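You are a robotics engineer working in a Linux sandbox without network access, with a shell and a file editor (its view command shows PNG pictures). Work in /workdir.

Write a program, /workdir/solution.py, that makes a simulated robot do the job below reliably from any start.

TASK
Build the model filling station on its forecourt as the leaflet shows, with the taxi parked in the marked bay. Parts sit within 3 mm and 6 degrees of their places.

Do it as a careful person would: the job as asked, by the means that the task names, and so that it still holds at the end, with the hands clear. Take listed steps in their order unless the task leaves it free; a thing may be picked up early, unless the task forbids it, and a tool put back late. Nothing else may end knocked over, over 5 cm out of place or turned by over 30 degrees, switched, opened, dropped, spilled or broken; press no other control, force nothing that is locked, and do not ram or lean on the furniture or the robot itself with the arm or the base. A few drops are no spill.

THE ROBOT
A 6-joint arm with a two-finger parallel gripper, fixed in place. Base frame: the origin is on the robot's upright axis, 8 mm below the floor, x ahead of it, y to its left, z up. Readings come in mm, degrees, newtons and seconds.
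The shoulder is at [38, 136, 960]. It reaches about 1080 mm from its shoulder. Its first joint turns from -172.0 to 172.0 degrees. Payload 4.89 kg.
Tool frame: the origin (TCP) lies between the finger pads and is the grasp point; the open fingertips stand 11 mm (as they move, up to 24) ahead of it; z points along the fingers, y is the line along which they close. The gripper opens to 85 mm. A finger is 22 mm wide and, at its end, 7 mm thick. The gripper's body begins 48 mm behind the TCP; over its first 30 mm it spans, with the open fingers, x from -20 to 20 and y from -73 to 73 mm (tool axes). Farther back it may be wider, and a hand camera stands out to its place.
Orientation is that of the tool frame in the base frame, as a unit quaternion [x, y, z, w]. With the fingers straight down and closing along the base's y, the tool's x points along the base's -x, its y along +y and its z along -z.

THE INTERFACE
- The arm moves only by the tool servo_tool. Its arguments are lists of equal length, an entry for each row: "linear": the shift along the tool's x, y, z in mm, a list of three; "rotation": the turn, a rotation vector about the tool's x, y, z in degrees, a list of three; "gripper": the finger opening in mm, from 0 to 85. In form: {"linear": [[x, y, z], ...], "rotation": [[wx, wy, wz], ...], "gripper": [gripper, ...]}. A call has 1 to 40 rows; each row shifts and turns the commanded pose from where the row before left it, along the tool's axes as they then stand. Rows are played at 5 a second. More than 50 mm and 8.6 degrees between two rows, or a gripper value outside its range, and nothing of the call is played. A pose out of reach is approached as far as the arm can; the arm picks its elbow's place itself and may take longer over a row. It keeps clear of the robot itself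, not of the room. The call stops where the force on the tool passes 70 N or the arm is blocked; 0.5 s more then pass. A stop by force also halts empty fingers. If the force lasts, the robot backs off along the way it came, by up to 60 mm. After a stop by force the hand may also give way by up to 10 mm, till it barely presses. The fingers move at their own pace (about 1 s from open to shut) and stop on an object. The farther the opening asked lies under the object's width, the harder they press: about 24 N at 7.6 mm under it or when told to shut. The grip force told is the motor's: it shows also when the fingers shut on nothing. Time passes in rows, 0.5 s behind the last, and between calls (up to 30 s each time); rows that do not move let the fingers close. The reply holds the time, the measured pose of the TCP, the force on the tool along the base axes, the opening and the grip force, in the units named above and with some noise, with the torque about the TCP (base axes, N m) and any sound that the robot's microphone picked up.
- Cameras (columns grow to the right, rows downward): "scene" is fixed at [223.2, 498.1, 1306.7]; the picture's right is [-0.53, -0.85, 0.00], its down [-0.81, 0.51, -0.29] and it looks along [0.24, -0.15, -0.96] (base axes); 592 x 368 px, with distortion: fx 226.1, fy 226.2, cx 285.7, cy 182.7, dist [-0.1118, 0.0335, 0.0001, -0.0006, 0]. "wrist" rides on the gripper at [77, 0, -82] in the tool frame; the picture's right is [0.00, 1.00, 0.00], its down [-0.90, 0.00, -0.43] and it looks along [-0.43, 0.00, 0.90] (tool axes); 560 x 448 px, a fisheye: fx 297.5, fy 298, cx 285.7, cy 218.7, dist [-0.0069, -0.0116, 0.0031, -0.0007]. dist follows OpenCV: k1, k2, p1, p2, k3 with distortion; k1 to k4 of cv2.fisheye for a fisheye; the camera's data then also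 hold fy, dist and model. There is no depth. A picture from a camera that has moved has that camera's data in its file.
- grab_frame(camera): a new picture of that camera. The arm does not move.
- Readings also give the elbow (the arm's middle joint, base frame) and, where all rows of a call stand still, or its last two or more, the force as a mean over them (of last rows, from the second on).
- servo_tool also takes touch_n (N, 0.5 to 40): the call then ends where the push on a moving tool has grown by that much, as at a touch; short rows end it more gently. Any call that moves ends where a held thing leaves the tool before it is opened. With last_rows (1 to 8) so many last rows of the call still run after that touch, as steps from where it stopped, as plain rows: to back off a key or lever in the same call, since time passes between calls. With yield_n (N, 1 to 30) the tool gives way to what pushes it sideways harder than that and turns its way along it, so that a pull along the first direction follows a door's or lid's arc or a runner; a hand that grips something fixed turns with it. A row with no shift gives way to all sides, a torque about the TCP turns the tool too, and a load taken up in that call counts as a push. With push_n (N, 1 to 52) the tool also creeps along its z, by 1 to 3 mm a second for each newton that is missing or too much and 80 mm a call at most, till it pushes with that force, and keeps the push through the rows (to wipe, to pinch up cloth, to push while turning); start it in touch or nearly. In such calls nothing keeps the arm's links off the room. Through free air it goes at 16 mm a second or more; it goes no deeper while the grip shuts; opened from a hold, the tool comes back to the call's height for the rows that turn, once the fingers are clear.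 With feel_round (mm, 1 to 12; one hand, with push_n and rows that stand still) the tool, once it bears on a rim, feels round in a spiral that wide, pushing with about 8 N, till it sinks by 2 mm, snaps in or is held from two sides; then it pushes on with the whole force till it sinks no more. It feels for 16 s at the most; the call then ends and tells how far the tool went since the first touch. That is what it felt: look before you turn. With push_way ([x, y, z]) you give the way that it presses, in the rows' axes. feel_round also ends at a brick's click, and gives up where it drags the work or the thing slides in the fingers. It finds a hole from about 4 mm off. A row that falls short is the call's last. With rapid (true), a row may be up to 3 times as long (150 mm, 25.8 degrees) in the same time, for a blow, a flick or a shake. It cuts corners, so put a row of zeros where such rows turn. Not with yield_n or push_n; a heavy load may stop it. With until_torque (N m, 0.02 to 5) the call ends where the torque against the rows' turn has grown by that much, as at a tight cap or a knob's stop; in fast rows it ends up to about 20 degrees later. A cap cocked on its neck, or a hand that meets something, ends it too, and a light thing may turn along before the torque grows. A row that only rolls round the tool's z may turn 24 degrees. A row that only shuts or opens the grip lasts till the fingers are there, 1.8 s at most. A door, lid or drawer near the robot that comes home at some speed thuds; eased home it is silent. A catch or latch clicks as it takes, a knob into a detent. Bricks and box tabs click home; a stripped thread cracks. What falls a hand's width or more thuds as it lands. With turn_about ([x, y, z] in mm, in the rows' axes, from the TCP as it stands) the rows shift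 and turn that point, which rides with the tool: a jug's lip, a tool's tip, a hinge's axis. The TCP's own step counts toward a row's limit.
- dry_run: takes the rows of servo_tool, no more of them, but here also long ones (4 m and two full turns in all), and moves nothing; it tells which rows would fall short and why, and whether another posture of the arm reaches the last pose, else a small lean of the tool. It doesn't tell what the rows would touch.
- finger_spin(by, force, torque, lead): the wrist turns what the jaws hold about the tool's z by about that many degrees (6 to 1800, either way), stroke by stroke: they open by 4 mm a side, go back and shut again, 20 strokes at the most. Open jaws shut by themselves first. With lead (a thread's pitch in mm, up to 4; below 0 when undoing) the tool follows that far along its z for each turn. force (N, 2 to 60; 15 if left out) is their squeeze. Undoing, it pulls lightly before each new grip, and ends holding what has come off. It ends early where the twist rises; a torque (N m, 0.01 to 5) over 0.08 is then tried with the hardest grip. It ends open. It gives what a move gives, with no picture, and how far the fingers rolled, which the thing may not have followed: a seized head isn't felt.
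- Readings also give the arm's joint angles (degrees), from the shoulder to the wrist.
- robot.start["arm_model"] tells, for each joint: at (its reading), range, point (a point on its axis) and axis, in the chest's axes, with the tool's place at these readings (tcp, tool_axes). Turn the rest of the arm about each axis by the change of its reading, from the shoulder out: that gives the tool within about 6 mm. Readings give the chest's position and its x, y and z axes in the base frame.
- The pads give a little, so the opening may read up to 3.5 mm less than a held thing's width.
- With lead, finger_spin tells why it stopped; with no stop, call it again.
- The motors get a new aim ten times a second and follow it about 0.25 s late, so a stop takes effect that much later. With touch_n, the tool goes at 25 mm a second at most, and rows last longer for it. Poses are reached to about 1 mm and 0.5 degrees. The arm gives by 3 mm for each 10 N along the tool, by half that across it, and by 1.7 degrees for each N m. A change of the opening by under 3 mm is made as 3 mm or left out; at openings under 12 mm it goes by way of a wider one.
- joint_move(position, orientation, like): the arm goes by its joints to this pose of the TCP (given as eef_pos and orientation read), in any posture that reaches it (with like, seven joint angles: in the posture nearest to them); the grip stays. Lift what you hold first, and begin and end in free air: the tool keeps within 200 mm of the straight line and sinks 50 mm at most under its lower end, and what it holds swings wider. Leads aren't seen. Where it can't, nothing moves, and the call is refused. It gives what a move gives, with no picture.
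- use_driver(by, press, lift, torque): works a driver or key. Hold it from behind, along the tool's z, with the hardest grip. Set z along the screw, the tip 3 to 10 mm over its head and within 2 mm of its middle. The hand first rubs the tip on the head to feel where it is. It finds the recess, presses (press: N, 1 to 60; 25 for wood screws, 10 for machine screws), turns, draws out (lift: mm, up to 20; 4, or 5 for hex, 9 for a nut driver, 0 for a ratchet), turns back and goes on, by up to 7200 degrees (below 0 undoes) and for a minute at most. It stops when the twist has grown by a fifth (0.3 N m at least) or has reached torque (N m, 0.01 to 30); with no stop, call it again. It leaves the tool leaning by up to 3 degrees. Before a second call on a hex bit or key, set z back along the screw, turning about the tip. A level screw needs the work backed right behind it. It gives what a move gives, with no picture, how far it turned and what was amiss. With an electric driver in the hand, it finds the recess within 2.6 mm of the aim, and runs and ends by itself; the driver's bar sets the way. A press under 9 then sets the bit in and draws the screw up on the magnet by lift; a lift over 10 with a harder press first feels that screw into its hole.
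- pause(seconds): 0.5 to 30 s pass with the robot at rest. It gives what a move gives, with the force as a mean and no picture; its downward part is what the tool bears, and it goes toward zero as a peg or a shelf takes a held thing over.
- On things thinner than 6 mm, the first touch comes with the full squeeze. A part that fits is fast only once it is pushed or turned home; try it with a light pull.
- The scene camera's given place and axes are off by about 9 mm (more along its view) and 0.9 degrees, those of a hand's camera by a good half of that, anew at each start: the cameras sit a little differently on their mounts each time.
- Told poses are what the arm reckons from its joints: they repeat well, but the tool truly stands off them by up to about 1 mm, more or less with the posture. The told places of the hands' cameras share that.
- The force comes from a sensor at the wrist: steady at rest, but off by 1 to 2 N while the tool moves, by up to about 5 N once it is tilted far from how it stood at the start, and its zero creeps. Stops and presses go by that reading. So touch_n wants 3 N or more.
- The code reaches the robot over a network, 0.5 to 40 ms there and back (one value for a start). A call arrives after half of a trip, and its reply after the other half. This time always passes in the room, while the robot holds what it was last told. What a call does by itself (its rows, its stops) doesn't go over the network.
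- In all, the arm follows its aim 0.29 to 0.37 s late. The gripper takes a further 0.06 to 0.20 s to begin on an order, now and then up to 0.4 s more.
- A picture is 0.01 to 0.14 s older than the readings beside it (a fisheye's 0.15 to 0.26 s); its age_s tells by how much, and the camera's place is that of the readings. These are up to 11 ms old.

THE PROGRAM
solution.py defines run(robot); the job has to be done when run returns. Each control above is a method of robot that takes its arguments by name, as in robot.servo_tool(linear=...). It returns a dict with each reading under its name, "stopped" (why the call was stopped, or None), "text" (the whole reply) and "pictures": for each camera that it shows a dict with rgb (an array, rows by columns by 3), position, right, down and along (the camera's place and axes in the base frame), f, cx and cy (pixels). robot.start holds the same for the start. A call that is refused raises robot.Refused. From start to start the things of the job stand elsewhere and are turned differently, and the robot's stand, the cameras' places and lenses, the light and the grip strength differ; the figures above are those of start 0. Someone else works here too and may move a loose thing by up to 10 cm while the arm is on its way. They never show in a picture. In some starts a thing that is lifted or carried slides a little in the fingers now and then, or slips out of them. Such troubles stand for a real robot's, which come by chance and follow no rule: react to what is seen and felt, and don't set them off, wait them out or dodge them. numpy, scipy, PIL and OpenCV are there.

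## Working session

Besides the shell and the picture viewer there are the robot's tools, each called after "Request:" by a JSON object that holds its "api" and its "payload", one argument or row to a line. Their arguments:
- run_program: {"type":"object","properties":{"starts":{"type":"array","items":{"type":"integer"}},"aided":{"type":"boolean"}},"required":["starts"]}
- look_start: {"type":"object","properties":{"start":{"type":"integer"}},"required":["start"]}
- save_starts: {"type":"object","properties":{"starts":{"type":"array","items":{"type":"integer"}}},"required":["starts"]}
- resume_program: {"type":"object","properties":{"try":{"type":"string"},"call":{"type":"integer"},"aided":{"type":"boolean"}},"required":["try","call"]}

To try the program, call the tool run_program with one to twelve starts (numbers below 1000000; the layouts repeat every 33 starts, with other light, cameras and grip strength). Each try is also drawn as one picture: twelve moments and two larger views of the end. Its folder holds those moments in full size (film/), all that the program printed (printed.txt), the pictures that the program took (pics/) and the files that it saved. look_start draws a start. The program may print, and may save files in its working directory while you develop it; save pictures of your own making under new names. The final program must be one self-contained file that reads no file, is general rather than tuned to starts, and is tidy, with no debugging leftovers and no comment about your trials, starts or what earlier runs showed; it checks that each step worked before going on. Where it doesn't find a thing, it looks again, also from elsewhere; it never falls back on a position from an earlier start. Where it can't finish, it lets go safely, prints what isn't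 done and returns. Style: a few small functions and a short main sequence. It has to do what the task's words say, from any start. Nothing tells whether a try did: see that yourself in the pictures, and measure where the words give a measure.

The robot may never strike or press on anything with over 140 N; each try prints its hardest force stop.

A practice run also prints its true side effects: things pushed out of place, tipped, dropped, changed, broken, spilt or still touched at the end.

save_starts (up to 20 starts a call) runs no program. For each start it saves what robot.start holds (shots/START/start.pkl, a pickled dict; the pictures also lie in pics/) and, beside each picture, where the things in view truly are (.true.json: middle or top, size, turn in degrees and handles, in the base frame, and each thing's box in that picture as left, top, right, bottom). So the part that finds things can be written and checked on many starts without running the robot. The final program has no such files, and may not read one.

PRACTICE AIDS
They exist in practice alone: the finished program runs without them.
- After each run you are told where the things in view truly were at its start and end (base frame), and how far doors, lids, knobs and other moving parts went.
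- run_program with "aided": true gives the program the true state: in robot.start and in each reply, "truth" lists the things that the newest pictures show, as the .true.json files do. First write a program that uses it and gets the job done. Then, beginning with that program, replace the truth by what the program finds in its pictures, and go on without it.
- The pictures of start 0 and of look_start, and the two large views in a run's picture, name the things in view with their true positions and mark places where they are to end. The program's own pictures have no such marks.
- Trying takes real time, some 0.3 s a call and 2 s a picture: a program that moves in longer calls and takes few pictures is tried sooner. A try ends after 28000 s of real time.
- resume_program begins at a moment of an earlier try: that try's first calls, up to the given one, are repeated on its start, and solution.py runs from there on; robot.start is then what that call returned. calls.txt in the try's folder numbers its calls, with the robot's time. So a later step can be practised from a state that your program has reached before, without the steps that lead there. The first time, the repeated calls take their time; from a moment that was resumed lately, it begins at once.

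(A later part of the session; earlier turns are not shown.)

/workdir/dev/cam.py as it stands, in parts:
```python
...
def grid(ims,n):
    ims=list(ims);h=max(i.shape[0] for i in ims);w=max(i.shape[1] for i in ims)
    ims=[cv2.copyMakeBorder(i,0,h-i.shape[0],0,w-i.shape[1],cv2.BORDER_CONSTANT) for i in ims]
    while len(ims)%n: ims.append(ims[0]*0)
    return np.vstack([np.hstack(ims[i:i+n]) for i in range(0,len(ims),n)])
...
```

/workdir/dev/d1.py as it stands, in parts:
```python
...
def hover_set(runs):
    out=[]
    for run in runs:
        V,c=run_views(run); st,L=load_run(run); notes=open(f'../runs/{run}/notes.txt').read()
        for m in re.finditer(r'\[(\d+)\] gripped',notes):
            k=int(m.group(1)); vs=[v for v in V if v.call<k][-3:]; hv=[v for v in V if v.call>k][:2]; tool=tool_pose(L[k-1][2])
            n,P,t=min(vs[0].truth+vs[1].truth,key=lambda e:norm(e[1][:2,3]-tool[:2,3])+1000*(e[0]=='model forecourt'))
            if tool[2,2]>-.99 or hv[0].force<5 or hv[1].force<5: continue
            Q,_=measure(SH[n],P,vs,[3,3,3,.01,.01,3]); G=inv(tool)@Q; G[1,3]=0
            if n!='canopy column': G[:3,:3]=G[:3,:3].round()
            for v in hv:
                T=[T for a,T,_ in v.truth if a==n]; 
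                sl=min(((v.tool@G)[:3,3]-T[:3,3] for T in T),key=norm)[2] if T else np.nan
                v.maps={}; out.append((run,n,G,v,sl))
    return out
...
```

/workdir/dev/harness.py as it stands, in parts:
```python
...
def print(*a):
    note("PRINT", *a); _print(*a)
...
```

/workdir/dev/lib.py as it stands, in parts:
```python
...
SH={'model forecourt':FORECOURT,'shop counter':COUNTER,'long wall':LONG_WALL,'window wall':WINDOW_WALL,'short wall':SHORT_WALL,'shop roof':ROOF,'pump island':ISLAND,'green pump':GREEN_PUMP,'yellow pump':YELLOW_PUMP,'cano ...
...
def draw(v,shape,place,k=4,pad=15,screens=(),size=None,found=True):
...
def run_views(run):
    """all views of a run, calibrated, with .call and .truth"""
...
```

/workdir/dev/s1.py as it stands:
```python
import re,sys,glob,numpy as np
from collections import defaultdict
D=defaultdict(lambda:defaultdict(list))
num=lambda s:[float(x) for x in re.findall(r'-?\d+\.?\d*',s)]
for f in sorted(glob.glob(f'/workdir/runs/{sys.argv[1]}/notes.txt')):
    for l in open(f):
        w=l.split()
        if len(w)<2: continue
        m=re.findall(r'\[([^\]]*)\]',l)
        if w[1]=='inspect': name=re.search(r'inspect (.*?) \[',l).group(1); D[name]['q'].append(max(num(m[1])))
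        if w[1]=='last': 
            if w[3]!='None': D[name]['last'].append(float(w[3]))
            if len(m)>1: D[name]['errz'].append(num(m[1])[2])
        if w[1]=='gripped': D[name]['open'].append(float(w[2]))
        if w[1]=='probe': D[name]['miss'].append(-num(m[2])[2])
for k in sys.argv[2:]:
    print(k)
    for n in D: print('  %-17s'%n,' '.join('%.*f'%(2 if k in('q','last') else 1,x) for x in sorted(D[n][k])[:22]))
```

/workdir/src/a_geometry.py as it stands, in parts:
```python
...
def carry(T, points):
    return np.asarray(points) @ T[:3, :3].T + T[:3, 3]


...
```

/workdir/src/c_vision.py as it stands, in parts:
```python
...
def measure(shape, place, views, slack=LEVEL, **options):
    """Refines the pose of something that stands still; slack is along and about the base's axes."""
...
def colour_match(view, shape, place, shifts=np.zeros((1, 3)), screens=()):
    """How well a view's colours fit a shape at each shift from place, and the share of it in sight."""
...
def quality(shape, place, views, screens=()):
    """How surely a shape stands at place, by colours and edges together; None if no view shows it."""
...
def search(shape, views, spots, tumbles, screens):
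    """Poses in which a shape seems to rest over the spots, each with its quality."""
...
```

```bash
cd /workdir; awk '/inspect pump island/{f=1} f' runs/011_start42/notes.txt | cut -c1-170 | head -80; echo; awk '/inspect pump island/{f=1} /inspect green/{f=0} f' runs/011_start3/notes.txt | cut -c1-170; echo;  awk '/inspect taxi/{f=1} f' runs/011_start48/notes.txt | cut -c1-170
```

```text
[267] inspect pump island [0.71] err[-1. 0.1 -0.1] -0.3 tilt 0
[267] plan True 30 [ -0. -0. 100.53] [ 0. 0. 75.47]
[270] last look 0.77 err[-0.6 0.3 -0.6] -0.4 tilt 0
[271] settled 0 [ 0.27 0.06 -0.5 0.15 0.05 0.15]
[273] gripped 30.00 32.80 [0.5, -0.1, 0.8] [ 0.11 0.44 -0.7 0.15 0.05 0.15]
[275] stop: stopped in row 7: the held thing left the tool; the commanded pose is now the measured one [0.2, -0.4, 0.4]
[275] PRINT pump island: the arm was stopped on its way (stopped in row 7: the held thing left the tool; the commanded pose is now the measured one)
[284] searched 15 0.00 [0.22 0.22]
[284] searched 130 0.22 [0.89 0.88 0.88 0.88 0.88]
[284] inspect pump island [0.89] err[-0.3 0.1 -7.9] 0.0 tilt 0
[290] searched 15 0.83 [0.76 0.76]
[290] inspect pump island [0.83] err[-0.3 0.2 -7.9] 0.0 tilt 0
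[290] plan False 30 [ -0. -0. 101.6] [ 0.02 0.06 27.26]
[293] last look 0.73 err[-0.3 0.6 -8.1] -0.0 tilt 0
[295] settled 1 [-0.02 -0.45 0.14 -0.15 0.21 0.1 ]
[297] gripped 30.00 32.60 [0.8, -0.3, 0.3] [ 0.03 -0.53 -0.36 -0.3 0.16 0.1 ]
[300] set down [ 0.24 0.04 6.3 -0.13 -0.14 -0.08]
[308] searched 15 0.85 [0.79 0.79]
[308] inspect pump island [0.85] err[-0.7 0.6 -7.4] 0.2 tilt 0
[308] plan False 30 [ 0.03 0.01 27.56] [ 0.04 0.06 12.06]
[311] last look 0.61 err[-0.7 0.7 -7.6] 0.2 tilt 0
[316] settled 4 [ 0.33 -0.52 -0.5 -0.26 0.02 0.21]
[318] gripped 30.00 32.70 [0.8, -0.2, 0.4] [ 0.43 -0.53 -0.26 -0.26 0.02 -0.01]
[321] set down [ 0.32 0.26 6.15 -0.15 -0.2 0.11]
[329] searched 15 0.86 [0.8 0.8]
[329] inspect pump island [0.86] err[-0.8 -0.4 -7.4] -0.3 tilt 0
[329] plan False 30 [ 0.04 0. 12.11] [ 0.04 -0. -2.26]
[332] last look 0.49 err[-0.9 -0.3 -7.6] -0.3 tilt 0
[334] settled 1 [ 0.55 0.18 -0.01 -0.04 -0.11 0.06]
[336] gripped 30.00 32.80 [0.2, 0.0, 0.5] [ 0.53 0.39 -0.04 -0.04 -0.11 0.06]
[339] set down [ 0.34 0.07 6.16 -0.04 0.11 -0.08]
[347] searched 15 0.52 [0.54 0.54 0.54 0.53]
[347] inspect pump island [0.52] err[-0.7 -0.3 -8. ] -0.2 tilt 0
[347] plan False 30 [ 0.04 -0. -2.3 ] [ 0.05 0.07 11.51]
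[350] last look 0.57 err[-0.7 -0.1 -8. ] -0.2 tilt 0
[351] settled 0 [ 0.16 0.11 0.49 0.2 -0.07 0.02]
[353] gripped 30.00 32.80 [0.6, 0.4, 0.0] [-0.18 -0.11 0.37 0.2 -0.07 0.02]
[356] set down [-0.29 -0.28 5.67 -0.17 0. -0.25]
[364] searched 15 0.87 [0.8 0.8]
[364] inspect pump island [0.87] err[ 0. 0.2 -7.3] 0.5 tilt 0
[364] plan False 30 [ 0.06 0.01 11.27] [ 0.06 -0. -3.04]
[367] last look 0.44 err[-0.4 0.5 -7.8] 0.5 tilt 0
[368] settled 0 [-0.33 -0.11 0.35 0.06 -0.11 -0.03]
[370] gripped 30.00 33.10 [0.1, -0.1, 0.1] [-0.02 -0.16 0.05 0.06 -0.11 -0.03]
[373] set down [-0.23 0.21 5.62 0.06 0.13 -0.12]
[381] searched 15 0.54 [0.54 0.54 0.54 0.54]
[381] inspect pump island [0.54] err[-0.4 -0.2 -8. ] -0.4 tilt 0
[381] plan False 30 [ 0.06 -0. -3.13] [ 0.06 0.07 10.67]
[384] last look 0.56 err[-0.6 -0.1 -7.9] -0.4 tilt 0
[385] settled 0 [-0.29 0.21 -0.29 -0.04 -0.11 0.13]
[387] gripped 30.00 32.60 [-2.1, -0.2, 9.1] [-0.26 -0.41 -0.68 -0.04 -0.11 0.13]
[390] set down [-0.55 0.07 5.78 -0.08 0.17 -0.21]
[398] searched 15 0.85 [0.82 0.82]
[398] inspect pump island [0.85] err[-0.3 -0.2 -7.5] 0.4 tilt 0
[398] plan False 30 [ 0.07 0.01 10.47] [ 0.07 -0. -3.92]
[401] last look 0.49 err[-0.6 -0.1 -7.6] 0.3 tilt 0
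[402] settled 0 [-0.22 -0.24 0.47 0.17 -0.1 -0.01]
[404] gripped 30.00 32.60 [0.1, 0.1, 0.4] [-0.14 -0.01 0.6 0.17 -0.1 -0.01]
[407] set down [-0.45 -0.8 5.93 0.07 0.01 0.17]
[415] searched 15 0.51 [0.54 0.54 0.54 0.53]
[415] inspect pump island [0.51] err[-0.5 0.7 -8.2] 0.3 tilt 0
[415] plan False 30 [ 0.07 -0. -3.79] [ 0.08 0.07 10.04]
[418] last look 0.52 err[-0.6 0.8 -8.1] 0.3 tilt 0
[419] settled 0 [-0.29 -0.07 0.29 0.27 0.07 -0.09]
[421] gripped 30.00 32.90 [-0.5, -0.2, 2.0] [-0.25 -0.14 0.33 0.27 0.07 -0.09]
[424] set down [-0.23 -0.31 6.02 -0.21 0.09 -0.15]
[432] searched 15 0.86 [0.79 0.79]
[432] inspect pump island [0.86] err[-0.5 0.2 -8. ] -0.1 tilt 0
[432] plan False 30 [0.08 0.01 9.87] [ 0.08 -0. -4.46]
[435] last look 0.42 err[-0.5 0.4 -8.2] -0.1 tilt 0
[437] settled 1 [ 0.05 0.19 -0.07 0.26 0.02 0.19]
[439] gripped 30.00 32.80 [-0.1, 0.1, 1.9] [0.07 0.01 0.4 0.26 0.02 0.19]
[442] set down [-0.52 0.12 6.49 0.03 -0. 0.13]
[450] searched 15 0.52 [0.51 0.51 0.51 0.51]
[450] inspect pump island [0.52] err[-0.3 0.1 -8.5] -0.4 tilt 0
[450] plan False 30 [ 0.08 -0. -4.12] [0.09 0.07 9.7 ]
[453] last look 0.55 err[-0.6 0.1 -8.4] -0.5 tilt 0
[455] settled 1 [ 0.39 0.2 0.52 -0.13 0.23 0.03]
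[457] gripped 30.00 33.10 [0.2, 0.2, 0.6] [-0.03 -0.06 0.59 -0.13 0.23 0.03]
[459] stop: stopped in row 13: the held thing left the tool; the commanded pose is now the measured one [-0.2, -0.1, 0.4]

[244] inspect pump island [0.74] err[0. 0.6 0.7] -0.2 tilt 0
[244] plan True 30 [ 0. -0. -68.21] [ 0. 0. -89.97]
[247] last look 0.71 err[0. 0.6 0.8] -0.2 tilt 0
[248] settled 0 [ 0.41 0.31 -0.31 0.1 -0.05 -0.07]
[250] gripped 30.10 31.60 [0.1, -1.0, 0.3] [ 0.16 0.15 -0.71 0.1 -0.05 -0.07]
[252] stop: stopped in row 5: the held thing left the tool; the commanded pose is now the measured one [-0.6, -0.7, 0.3]
[252] PRINT pump island: the arm was stopped on its way (stopped in row 5: the held thing left the tool; the commanded pose is now the measured one)
[261] searched 15 0.01 [0.8 0.79]
[261] inspect pump island [0.8] err[ 0.1 -0.3 1. ] -0.1 tilt 0
[261] plan True 30 [ 0. -0. -69.14] [ 0. -0. -89.97]
[264] last look 0.74 err[ 0.1 -0.4 1.1] -0.2 tilt 0
[265] settled 0 [ 0.22 -0.15 -0.21 -0.01 -0.26 0.13]
[267] gripped 30.10 31.80 [0.2, -1.9, 0.3] [ 0.02 -0.04 -0.21 -0.01 -0.26 0.13]
[271] court [-0.18 -1.19 0.06 0.01] 0.90
[271] load err[-0.2 -0.1 1.4] 0.2 tilt 0
[274] court [ 0.11 0.1 -0.24 -0.02] 0.90
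[274] load err[0.1 0.5 1.5] 0.2 tilt 0
[277] settled 2 [-0.13 0.27 -0.21 0.21 -0.1 0.06]
[278] probe [0 0] [-0.25 -0.07 -0.61 0.21 -0.1 0.06] [0.4, -1.3, 0.7] True
[286] searched 15 0.37 [0.06 0.02 0.01 0.01]
[286] searched 130 0.37 [0.23 0.18 0.14 0.14 0.14]
[286] inspect pump island [0.37] err[-0.1 0.6 1.3] -0.0 tilt 0
[286] seat miss [ 0.16 -0.06 0.36 -0. -0. -0.12]
[292] searched 15 0.21 [0.36 0.36 0.34]
[292] searched 130 0.36 [0.36 0.34 0.1 0.1 0.09]

[494] inspect taxi [0.42] err[-0.3 0.7 0.5] -0.5 tilt 0
[494] plan True 38 [-0. -0. 57.84] [ 0. 0. 78.91]
[497] last look 0.56 err[-0.7 0.5 1.1] -0.3 tilt 0
[498] settled 0 [-0.46 0.14 -0.33 -0.05 -0.1 0.1 ]
[500] gripped 38.00 30.80 [0.0, 0.3, -0.2] [-0.03 0.1 -1.03 0.1 -0.05 0.1 ]
[501] PRINT taxi: it is not in the fingers
[510] searched 15 0.43 [0.44 0.42]
[510] inspect taxi [0.43] err[0.2 0.7 0.7] -0.4 tilt 0
[510] plan True 38 [-0.04 -0.02 57.78] [ 0. -0. 78.91]
[513] last look 0.53 err[-0. 0.7 0.9] -0.4 tilt 0
[514] settled 0 [-0.01 0.16 -0.79 0.25 0.16 0.2 ]
[516] gripped 38.00 31.60 [0.9, 1.0, 0.8] [ 0.07 0.19 -1.09 0.25 0.16 0.2 ]
[520] court [-0.32 -0.16 -0.14 0.05] 0.83
[520] load err[-0.8 0.1 3.8] -0.3 tilt 1
[523] court [-0.33 0.43 -0.18 -0. ] 0.91
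[523] load err[0. 0.3 4.4] -0.3 tilt 1
[526] settled 2 [ 0.1 -0.25 -0.54 -0.08 0.25 -0.09]
[527] probe [0 0] [ 0.26 0.04 -3.84 -0.14 0.4 0.06] [0.9, 0.9, 1.2] True
[535] searched 15 0.42 [0.42 0.42]
[535] inspect taxi [0.42] err[0. 0.3 0.4] -0.2 tilt 0
[535] seat miss [ 0.1 0.39 -0.15 0. 0. -0.06]
[536] PRINT The filling station is built and the taxi is parked.
[536] cpu 160.85
```

View /workdir/runs/011_start42/film.png

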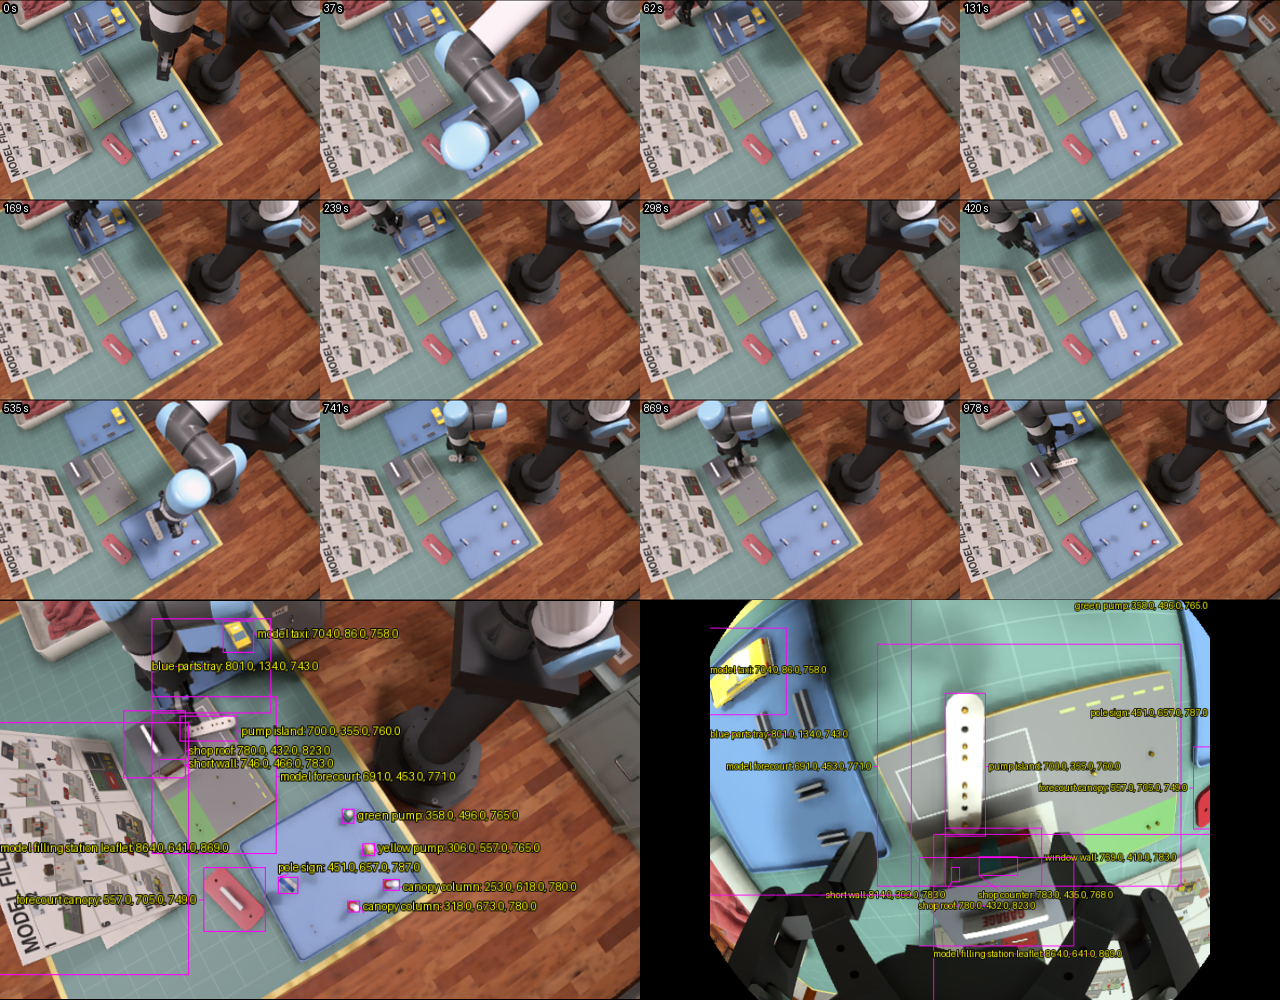

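```bash
cd /workdir && cat > dev/s2.py <<'E'
import re,sys,glob,numpy as np
num=lambda s:[float(x) for x in re.findall(r'-?\d+\.?\d*',s)]
for f in sorted(glob.glob(f'/workdir/runs/{sys.argv[1]}/notes.txt')):
    out=[];pr=[];last=None
    for l in open(f):
        w=l.split(); m=re.findall(r'\[([^\]]*)\]',l)
        if len(w)<2: continue
        if w[1]=='inspect':
            if len(pr)>1: out.append(f"{name} probes {pr}")
            pr=[];name=re.search(r'inspect (.*?) \[',l).group(1)
        if w[1]=='load' and len(m)>1:
            e=num(m[1]); t=int(w[-1])
            if max(map(abs,e))>2.2 or t>1:
                s=f"{name} slid {e} t{t}"
                if last==name: out[-1]=s
                else: out.append(s)
                last=name
        if w[1]=='probe': pr.append(round(-num(m[2])[2],1)); last=None
        if w[1]=='PRINT' and 'is built' not in l: out.append(w[0]+' '.join(w[2:])[:75]); last=None
        if w[1]=='cpu': out.append(l.strip())
    print(f.split('/')[-2],' | '.join(out))
E
python3 dev/s2.py "011*"; python3 dev/s1.py "011*" miss q last errz; grep -h "seat miss" runs/011*/notes.txt | python3 -c "
import sys,re,numpy as np
A=np.array([[float(x) for x in re.findall(r'-?\d+\.?\d*',l.split('miss')[1])] for l in sys.stdin]);print(abs(A).max(0),np.sort(np.linalg.norm(A[:,:3],axis=1))[-8:])"; grep -h settled runs/011*/notes.txt | awk '{print $3}' | sort | uniq -c
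```

```text
011_start12 window wall slid [-0.2, 0.6, 5.1] t0 | right short wall probes [51.9, 53.3, -0.5] | [227]roof: it has been moved | [540] cpu 207.43
011_start3 window wall slid [0.1, 0.0, 4.7] t0 | long wall slid [-0.1, 0.2, 4.4] t0 | [252]pump island: the arm was stopped on its way (stopped in row 5: the held thi | [530] cpu 206.89
011_start35 shop counter probes [3.0, 4.4, 3.6, 4.6, -1.4] | pump island slid [0.2, -0.7, 2.3] t0 | green pump slid [-0.2, -0.7, 2.8] t0 | green pump probes [2.8, 8.6, 2.8] | [533] cpu 166.23
011_start37 [472] cpu 156.33
011_start39 [491] cpu 156.49
011_start40 shop counter slid [-0.4, -0.1, -2.9] t0 | long wall slid [-0.4, 0.6, -3.4] t0 | left short wall slid [0.6, 0.3, -2.3] t0 | yellow pump slid [-0.3, 0.2, -2.4] t0 | [495] cpu 178.65
011_start42 left short wall probes [51.4, 53.1, -1.0] | right short wall probes [52.8, 54.7, 0.6] | [275]pump island: the arm was stopped on its way (stopped in row 7: the held thi | [459]pump island: the arm was stopped on its way (stopped in row 13: the held th | [513]Stopped: the pump island could not be fitted. | [514]Not done: pump island, green pump, yellow pump, left column, right column,  | [514] cpu 126.26
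011_start43 left short wall probes [52.6, 54.1, 52.4, 53.3, 53.1, -0.0] | [509] cpu 148.46
011_start46 window wall slid [0.6, -0.1, -3.0] t0 | long wall slid [0.3, -0.0, -2.6] t0 | right column slid [0.5, 0.2, -2.4] t0 | [519] cpu 148.81
011_start47 left short wall probes [52.6, 54.6, 0.5] | [520] cpu 151.33
011_start48 left short wall slid [0.6, -0.3, 4.8] t0 | [501]taxi: it is not in the fingers | taxi slid [0.0, 0.3, 4.4] t1 | [536] cpu 160.85
011_start8 pump island slid [0.0, 0.0, 2.3] t0 | yellow pump slid [0.0, -0.1, 2.5] t0 | pole sign slid [-0.1, 0.4, 2.4] t0 | taxi slid [0.7, 0.4, 2.9] t1 | [490] cpu 155.32
miss
  shop counter      -1.9 -1.4 -0.8 -0.7 -0.6 -0.5 -0.5 -0.5 -0.4 -0.1 0.1 0.4 3.0 3.6 4.4 4.6
  window wall       -1.3 -0.8 -0.8 -0.5 -0.4 -0.2 -0.1 0.1 0.1 0.2 3.5 6.2
  long wall         -1.6 -1.0 -0.8 -0.7 -0.5 -0.2 -0.1 0.1 0.2 0.3 0.4 3.1
  left short wall   -1.0 -0.9 -0.5 -0.3 -0.3 -0.2 -0.2 -0.2 -0.1 -0.0 0.5 4.1 51.4 52.4 52.6 52.6 53.1 53.1 53.3 54.1 54.6
  right short wall  -1.1 -0.6 -0.6 -0.5 -0.4 -0.3 -0.3 0.1 0.3 0.6 0.7 2.2 51.9 52.8 53.3 54.7
  roof              -1.1 -0.2 -0.1 -0.1 0.0 0.0 0.1 0.1 0.1 0.2 0.4 0.6
  pump island       -0.0 0.1 0.1 0.2 0.3 0.5 0.6 0.6 0.7 0.7 2.5
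  green pump        -0.4 -0.1 0.5 0.7 0.8 0.8 0.8 0.9 1.0 1.1 2.8 2.8 8.6
  yellow pump       -0.1 -0.1 0.1 0.3 0.4 0.6 0.7 0.9 1.0 1.1 1.5
  left column       -0.5 -0.4 -0.2 -0.2 0.1 0.2 0.3 0.3 0.5 0.6 0.8
  right column      -0.4 -0.2 -0.1 -0.1 -0.0 -0.0 0.0 0.1 0.2 0.4 0.5
  canopy            -1.0 -0.7 -0.6 -0.3 -0.3 -0.3 -0.3 -0.2 0.1 0.3 1.5
  pole sign         -0.1 -0.0 0.0 0.1 0.2 0.2 0.3 0.4 0.5 0.8 0.8
  taxi              0.7 0.8 1.0 1.1 1.1 1.3 1.7 1.7 2.3 2.6 3.8
q
  shop counter      0.46 0.48 0.48 0.49 0.51 0.51 0.51 0.52 0.52 0.52 0.52 0.53 0.53 0.53 0.55 0.55 0.55 0.55 0.56 0.57 0.57 0.57
  window wall       0.37 0.42 0.43 0.44 0.46 0.46 0.47 0.48 0.48 0.49 0.49 0.50 0.51 0.52 0.53 0.53 0.54 0.54 0.55 0.55 0.55 0.56
  long wall         0.60 0.61 0.65 0.68 0.68 0.68 0.68 0.69 0.69 0.69 0.70 0.71 0.72 0.72 0.73 0.73 0.74 0.74 0.75 0.77 0.78 0.78
  left short wall   0.45 0.49 0.50 0.50 0.53 0.55 0.56 0.57 0.59 0.60 0.60 0.60 0.61 0.61 0.62 0.62 0.62 0.62 0.63 0.63 0.63 0.65
  right short wall  0.53 0.58 0.60 0.60 0.60 0.60 0.61 0.61 0.61 0.61 0.61 0.61 0.63 0.63 0.63 0.63 0.63 0.64 0.64 0.65 0.65 0.66
  roof              0.62 0.64 0.65 0.65 0.65 0.66 0.66 0.67 0.67 0.68 0.69 0.71 0.72 0.75 0.76 0.76 0.76 0.76 0.77 0.78 0.79 0.79
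  pump island       0.32 0.32 0.33 0.34 0.35 0.36 0.36 0.36 0.37 0.39 0.39 0.49 0.51 0.52 0.52 0.54 0.63 0.70 0.70 0.71 0.71 0.72
  green pump        0.33 0.33 0.34 0.34 0.34 0.35 0.36 0.37 0.38 0.38 0.38 0.39 0.39 0.40 0.40 0.41 0.41 0.42 0.44 0.45 0.47 0.48
  yellow pump       0.30 0.32 0.33 0.36 0.36 0.36 0.38 0.38 0.38 0.38 0.39 0.39 0.39 0.39 0.39 0.39 0.40 0.40 0.41 0.42 0.43 0.47
  left column       0.42 0.46 0.48 0.51 0.53 0.53 0.53 0.54 0.55 0.55 0.55 0.55 0.56 0.56 0.57 0.58 0.59 0.59 0.60 0.61 0.62 0.66
  right column      0.31 0.35 0.36 0.37 0.37 0.38 0.39 0.39 0.39 0.40 0.41 0.43 0.43 0.44 0.46 0.51 0.52 0.56 0.61 0.62 0.63 0.63
  canopy            0.39 0.45 0.56 0.59 0.60 0.60 0.60 0.62 0.63 0.63 0.64 0.64 0.65 0.65 0.65 0.66 0.67 0.69 0.69 0.70 0.71 0.71
  pole sign         0.35 0.36 0.37 0.38 0.42 0.42 0.43 0.44 0.45 0.47 0.47 0.50 0.50 0.50 0.51 0.51 0.52 0.53 0.57 0.57 0.59 0.59
  taxi              0.37 0.40 0.40 0.40 0.41 0.41 0.41 0.41 0.42 0.42 0.42 0.42 0.43 0.43 0.43 0.44 0.44 0.44 0.44 0.48 0.49 0.50
last
  shop counter      0.42 0.57 0.58 0.59 0.60 0.60 0.60 0.62 0.63 0.64 0.67 0.69
  window wall       0.39 0.45 0.52 0.52 0.55 0.57 0.58 0.62 0.63 0.63 0.65 0.69
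  long wall         0.32 0.49 0.55 0.56 0.59 0.59 0.60 0.61 0.62 0.62 0.62 0.68
  left short wall   0.54 0.56 0.60 0.60 0.62 0.64 0.67 0.68 0.71 0.71 0.73 0.75
  right short wall  0.56 0.58 0.61 0.61 0.62 0.63 0.64 0.66 0.71 0.72 0.72 0.73
  roof              0.00 0.76 0.76 0.78 0.79 0.82 0.82 0.83 0.83 0.85 0.88 0.88 0.89
  pump island       0.42 0.43 0.44 0.47 0.49 0.49 0.52 0.55 0.56 0.57 0.57 0.61 0.68 0.70 0.71 0.71 0.72 0.73 0.73 0.73 0.74 0.74
  green pump        0.20 0.48 0.50 0.56 0.57 0.57 0.59 0.59 0.59 0.59 0.61
  yellow pump       0.35 0.40 0.41 0.44 0.45 0.48 0.48 0.49 0.51 0.53 0.54
  left column       0.44 0.46 0.49 0.52 0.54 0.54 0.56 0.56 0.57 0.58 0.61
  right column      0.40 0.42 0.43 0.52 0.53 0.53 0.56 0.58 0.60 0.62 0.71
  canopy            0.31 0.52 0.53 0.66 0.72 0.72 0.75 0.76 0.82 0.82 0.84 0.87 0.93
  pole sign         0.41 0.51 0.51 0.56 0.57 0.59 0.63 0.65 0.68 0.68 0.69 0.70 0.72
  taxi              0.35 0.49 0.49 0.50 0.50 0.51 0.52 0.53 0.53 0.56 0.56 0.61
errz
  shop counter      -2.2 -2.0 -1.9 -1.4 -1.0 -1.0 -0.7 -0.5 -0.3 -0.1 0.3 0.8
  window wall       -2.2 -1.4 -0.9 -0.8 -0.6 -0.5 -0.5 0.0 0.4 0.6 1.1 1.6
  long wall         -2.3 -1.9 -1.2 -1.1 -0.9 -0.9 -0.2 0.2 0.7 0.9 0.9 1.5
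  left short wall   -1.9 -1.6 -1.5 -1.1 -0.7 -0.2 -0.1 0.1 0.7 0.9 0.9 1.4
  right short wall  -1.8 -1.6 -1.4 -1.1 -0.6 -0.4 -0.3 0.4 0.8 0.8 0.8 1.5
  roof              -1.1 -1.1 -0.9 -0.7 -0.4 -0.4 -0.3 -0.1 0.2 0.9 1.1 1.3 1.6
  pump island       -8.4 -8.2 -8.1 -8.1 -8.0 -7.9 -7.8 -7.6 -7.6 -7.6 -7.6 -7.5 -7.3 -1.3 -1.1 -1.0 -0.6 -0.5 -0.2 -0.1 0.7 0.8
  green pump        -2.6 -1.4 -0.1 0.0 -0.0 0.4 0.6 0.7 1.3 1.3 2.2
  yellow pump       -2.0 -1.6 -1.1 -0.4 -0.0 0.3 0.5 0.5 1.3 1.5 2.3
  left column       -1.4 -1.3 -1.2 -0.5 -0.2 -0.1 0.3 0.9 1.2 1.4 2.0
  right column      -1.6 -1.3 -0.6 -0.5 -0.5 0.1 0.4 0.7 1.0 1.1 1.7
  canopy            -1.9 -1.7 -1.6 -0.9 -0.8 -0.6 -0.2 -0.1 0.3 0.5 0.6 0.8 1.3
  pole sign         -1.1 -0.8 -0.6 -0.3 -0.3 -0.3 -0.0 0.1 0.4 0.4 0.6 1.3 2.0
  taxi              -1.3 -0.4 0.2 0.4 0.8 0.9 0.9 0.9 1.1 1.1 2.1 2.8
[1.19 1.2  1.82 0.   0.   2.27] [1.35225737 1.35344006 1.38007246 1.40520461 1.51700363 1.69791048
 1.9015257  2.08636047]
    210 0
     76 1
     36 2
     13 3
     24 4
```

```bash
cd /workdir/dev && grep -h "inspect.*pump \[0.3[0-5]" ../runs/011*/notes.txt -H | cut -c1-100; grep -H "last look 0.20" -B3 ../runs/011*/notes.txt | cut -c1-150; grep -h "survey.*pump" ../runs/011*/notes.txt | grep -v None | grep -v island| cut -c1-100; cat > q1.py <<'E'
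from lib import *
ims=[]
for run in sys.argv[2:]:
    V,c=run_views(run); notes=open(f'../runs/{run}/notes.txt').read()
    for nm in sys.argv[1].split(','):
      for m in re.finditer(r'\[(\d+)\] inspect (%s)'%nm,notes):
        k=int(m.group(1)); vs=[v for v in V if v.call<=k][-2:]
        n=[a for a in SH if a.split()[-1]==nm.split()[-1] and (a==nm or nm not in SH)][0]
        Ps=[P for v in vs for a,P,_ in v.truth if a==n]
        P=min(Ps,key=lambda P:norm(carry(inv(vs[0].camera),P[:3,3])[:2]))
        Q,_=measure(SH[n],P,vs,[3,3,3,.01,.01,3])
        for v in vs:
            im=draw(v,SH[n],Q,size=300,pad=8); cm=colour_match(v,SH[n],Q)[0][0]; q=quality(SH[n],Q,[v]) or 0
            cv2.putText(im,f'{cm:.2f} {q/cm:.2f}',(3,15),0,.5,(0,0,0),2); ims.append(im)
cv2.imwrite('m.png',grid(ims,8))
E
python3 q1.py "green pump,yellow pump" 011_start3 011_start40 011_start46
```

```text
../runs/011_start12/notes.txt:[322] inspect green pump [0.33] err[-0.6 -0. -0.2] -0.6 tilt 0
../runs/011_start12/notes.txt:[352] inspect yellow pump [0.32] err[0.1 0.2 0.3] -0.4 tilt 0
../runs/011_start3/notes.txt:[346] inspect yellow pump [0.33] err[ 0.2 -0.1 2.2] 0.5 tilt 0
../runs/011_start37/notes.txt:[265] inspect green pump [0.34] err[ 0. -0.4 0. ] -0.4 tilt 0
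../runs/011_start39/notes.txt:[302] inspect green pump [0.33] err[-1.3 -0.1 1.2] -1.1 tilt 0
../runs/011_start40/notes.txt:[299] inspect green pump [0.35] err[ 0.1 -0.2 -1.1] -0.5 tilt 0
../runs/011_start47/notes.txt:[327] inspect green pump [0.34] err[-0.9 0.8 0.4] -0.1 tilt 0
../runs/011_start8/notes.txt:[302] inspect green pump [0.34] err[0.4 0.4 2.3] -0.5 tilt 0
../runs/011_start37/notes.txt-[265] searched 130 0.34 [0.34 0.11 0.07 0.07 0.06]
../runs/011_start37/notes.txt-[265] inspect green pump [0.34] err[ 0. -0.4 0. ] -0.4 tilt 0
../runs/011_start37/notes.txt-[265] plan True 14 [ 0. 0. 86.71] [ 0.01 0.09 88.29]
../runs/011_start37/notes.txt:[268] last look 0.20 err[-0.4 -0.6 0. ] 0.5 tilt 0
[48] survey green pump [0.32 0.31 0.21 0.08 0.06] err[-0.7 0.3 -0.6] -1.4 tilt 0
[48] survey yellow pump [0.39 0.38 0.07 0.06 0.05] err[-0.4 -0.1 -0.3] 1.8 tilt 0
[45] survey yellow pump [0.39 0.38 0.12 0.09 0.08] err[-0. 0.6 1.9] 1.2 tilt 0
[45] survey green pump [0.17 0.11 0.11 0.11 0.1 ] err[0. 0.1 1.3] 19.9 tilt 0
[45] survey green pump [0.41 0.4 0.09 0.08 0.06] err[-0.4 -0.6 -0.1] -0.6 tilt 0
[45] survey yellow pump [0.42 0.42 0.08 0.07 0.07] err[0.2 0.2 0.2] 0.7 tilt 0
[45] survey yellow pump [0.43 0.41 0.15 0.08 0.05] err[ 0.3 -1. -0.5] 0.4 tilt 0
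[45] survey green pump [0.29 0.27 0.14 0.14 0.07] err[-0.3 -0.8 -0.3] -0.2 tilt 0
[45] survey green pump [0.38 0.23 0.06 0.06 0.06] err[-0.5 0. 1.3] -0.7 tilt 0
[45] survey yellow pump [0.4 0.4 0.07 0.06 0.05] err[-0.6 -0.2 1.2] 1.9 tilt 0
[48] survey green pump [0.33 0.33 0.08 0.07 0.06] err[ 0.6 -0.1 -1.1] -2.4 tilt 0
[48] survey yellow pump [0.39 0.39 0.09 0.09 0.08] err[ 0.1 -0.3 -1.2] 1.3 tilt 0
[45] survey green pump [0.34 0.34 0.09 0.07 0.06] err[-0.6 0.3 -0.1] 0.1 tilt 0
[45] survey yellow pump [0.35 0.34 0.09 0.09 0.08] err[-0.8 0.1 -0.3] 3.9 tilt 0
[45] survey green pump [0.41 0.41 0.21 0.21 0.07] err[0.7 0.1 0.4] -1.7 tilt 0
[45] survey yellow pump [0.38 0.38 0.37 0.07 0.05] err[ 0.5 -0.9 0.5] 0.0 tilt 0
[48] survey yellow pump [0.44 0.44 0.06 0.05 0.05] err[ 0.5 0.5 -1.7] 1.3 tilt 0
[48] survey green pump [0.38 0.38 0.06 0.05 0.05] err[-0.1 -0.4 -1.4] -0.9 tilt 0
[54] survey green pump [0.41 0.41 0.07 0.06 0.05] err[-0.2 1.2 0.1] 0.2 tilt 0
[54] survey yellow pump [0.38 0.38 0.17 0.07 0.05] err[-0.8 0.8 0. ] 1.9 tilt 0
[45] survey green pump [0.36 0.33 0.06 0.05 0.04] err[ 0.2 -0.1 1.5] -1.4 tilt 0
[45] survey yellow pump [0.38 0.38 0.07 0.04 0.04] err[-0.1 -0.3 0.9] 3.2 tilt 0
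[48] survey yellow pump [0.42 0.42 0.08 0.07 0.07] err[-0. 0.5 3. ] -0.0 tilt 0
[48] survey green pump [0.3 0.25 0.07 0.05 0.04] err[-0.3 -0.3 3. ] -1.7 tilt 0
```

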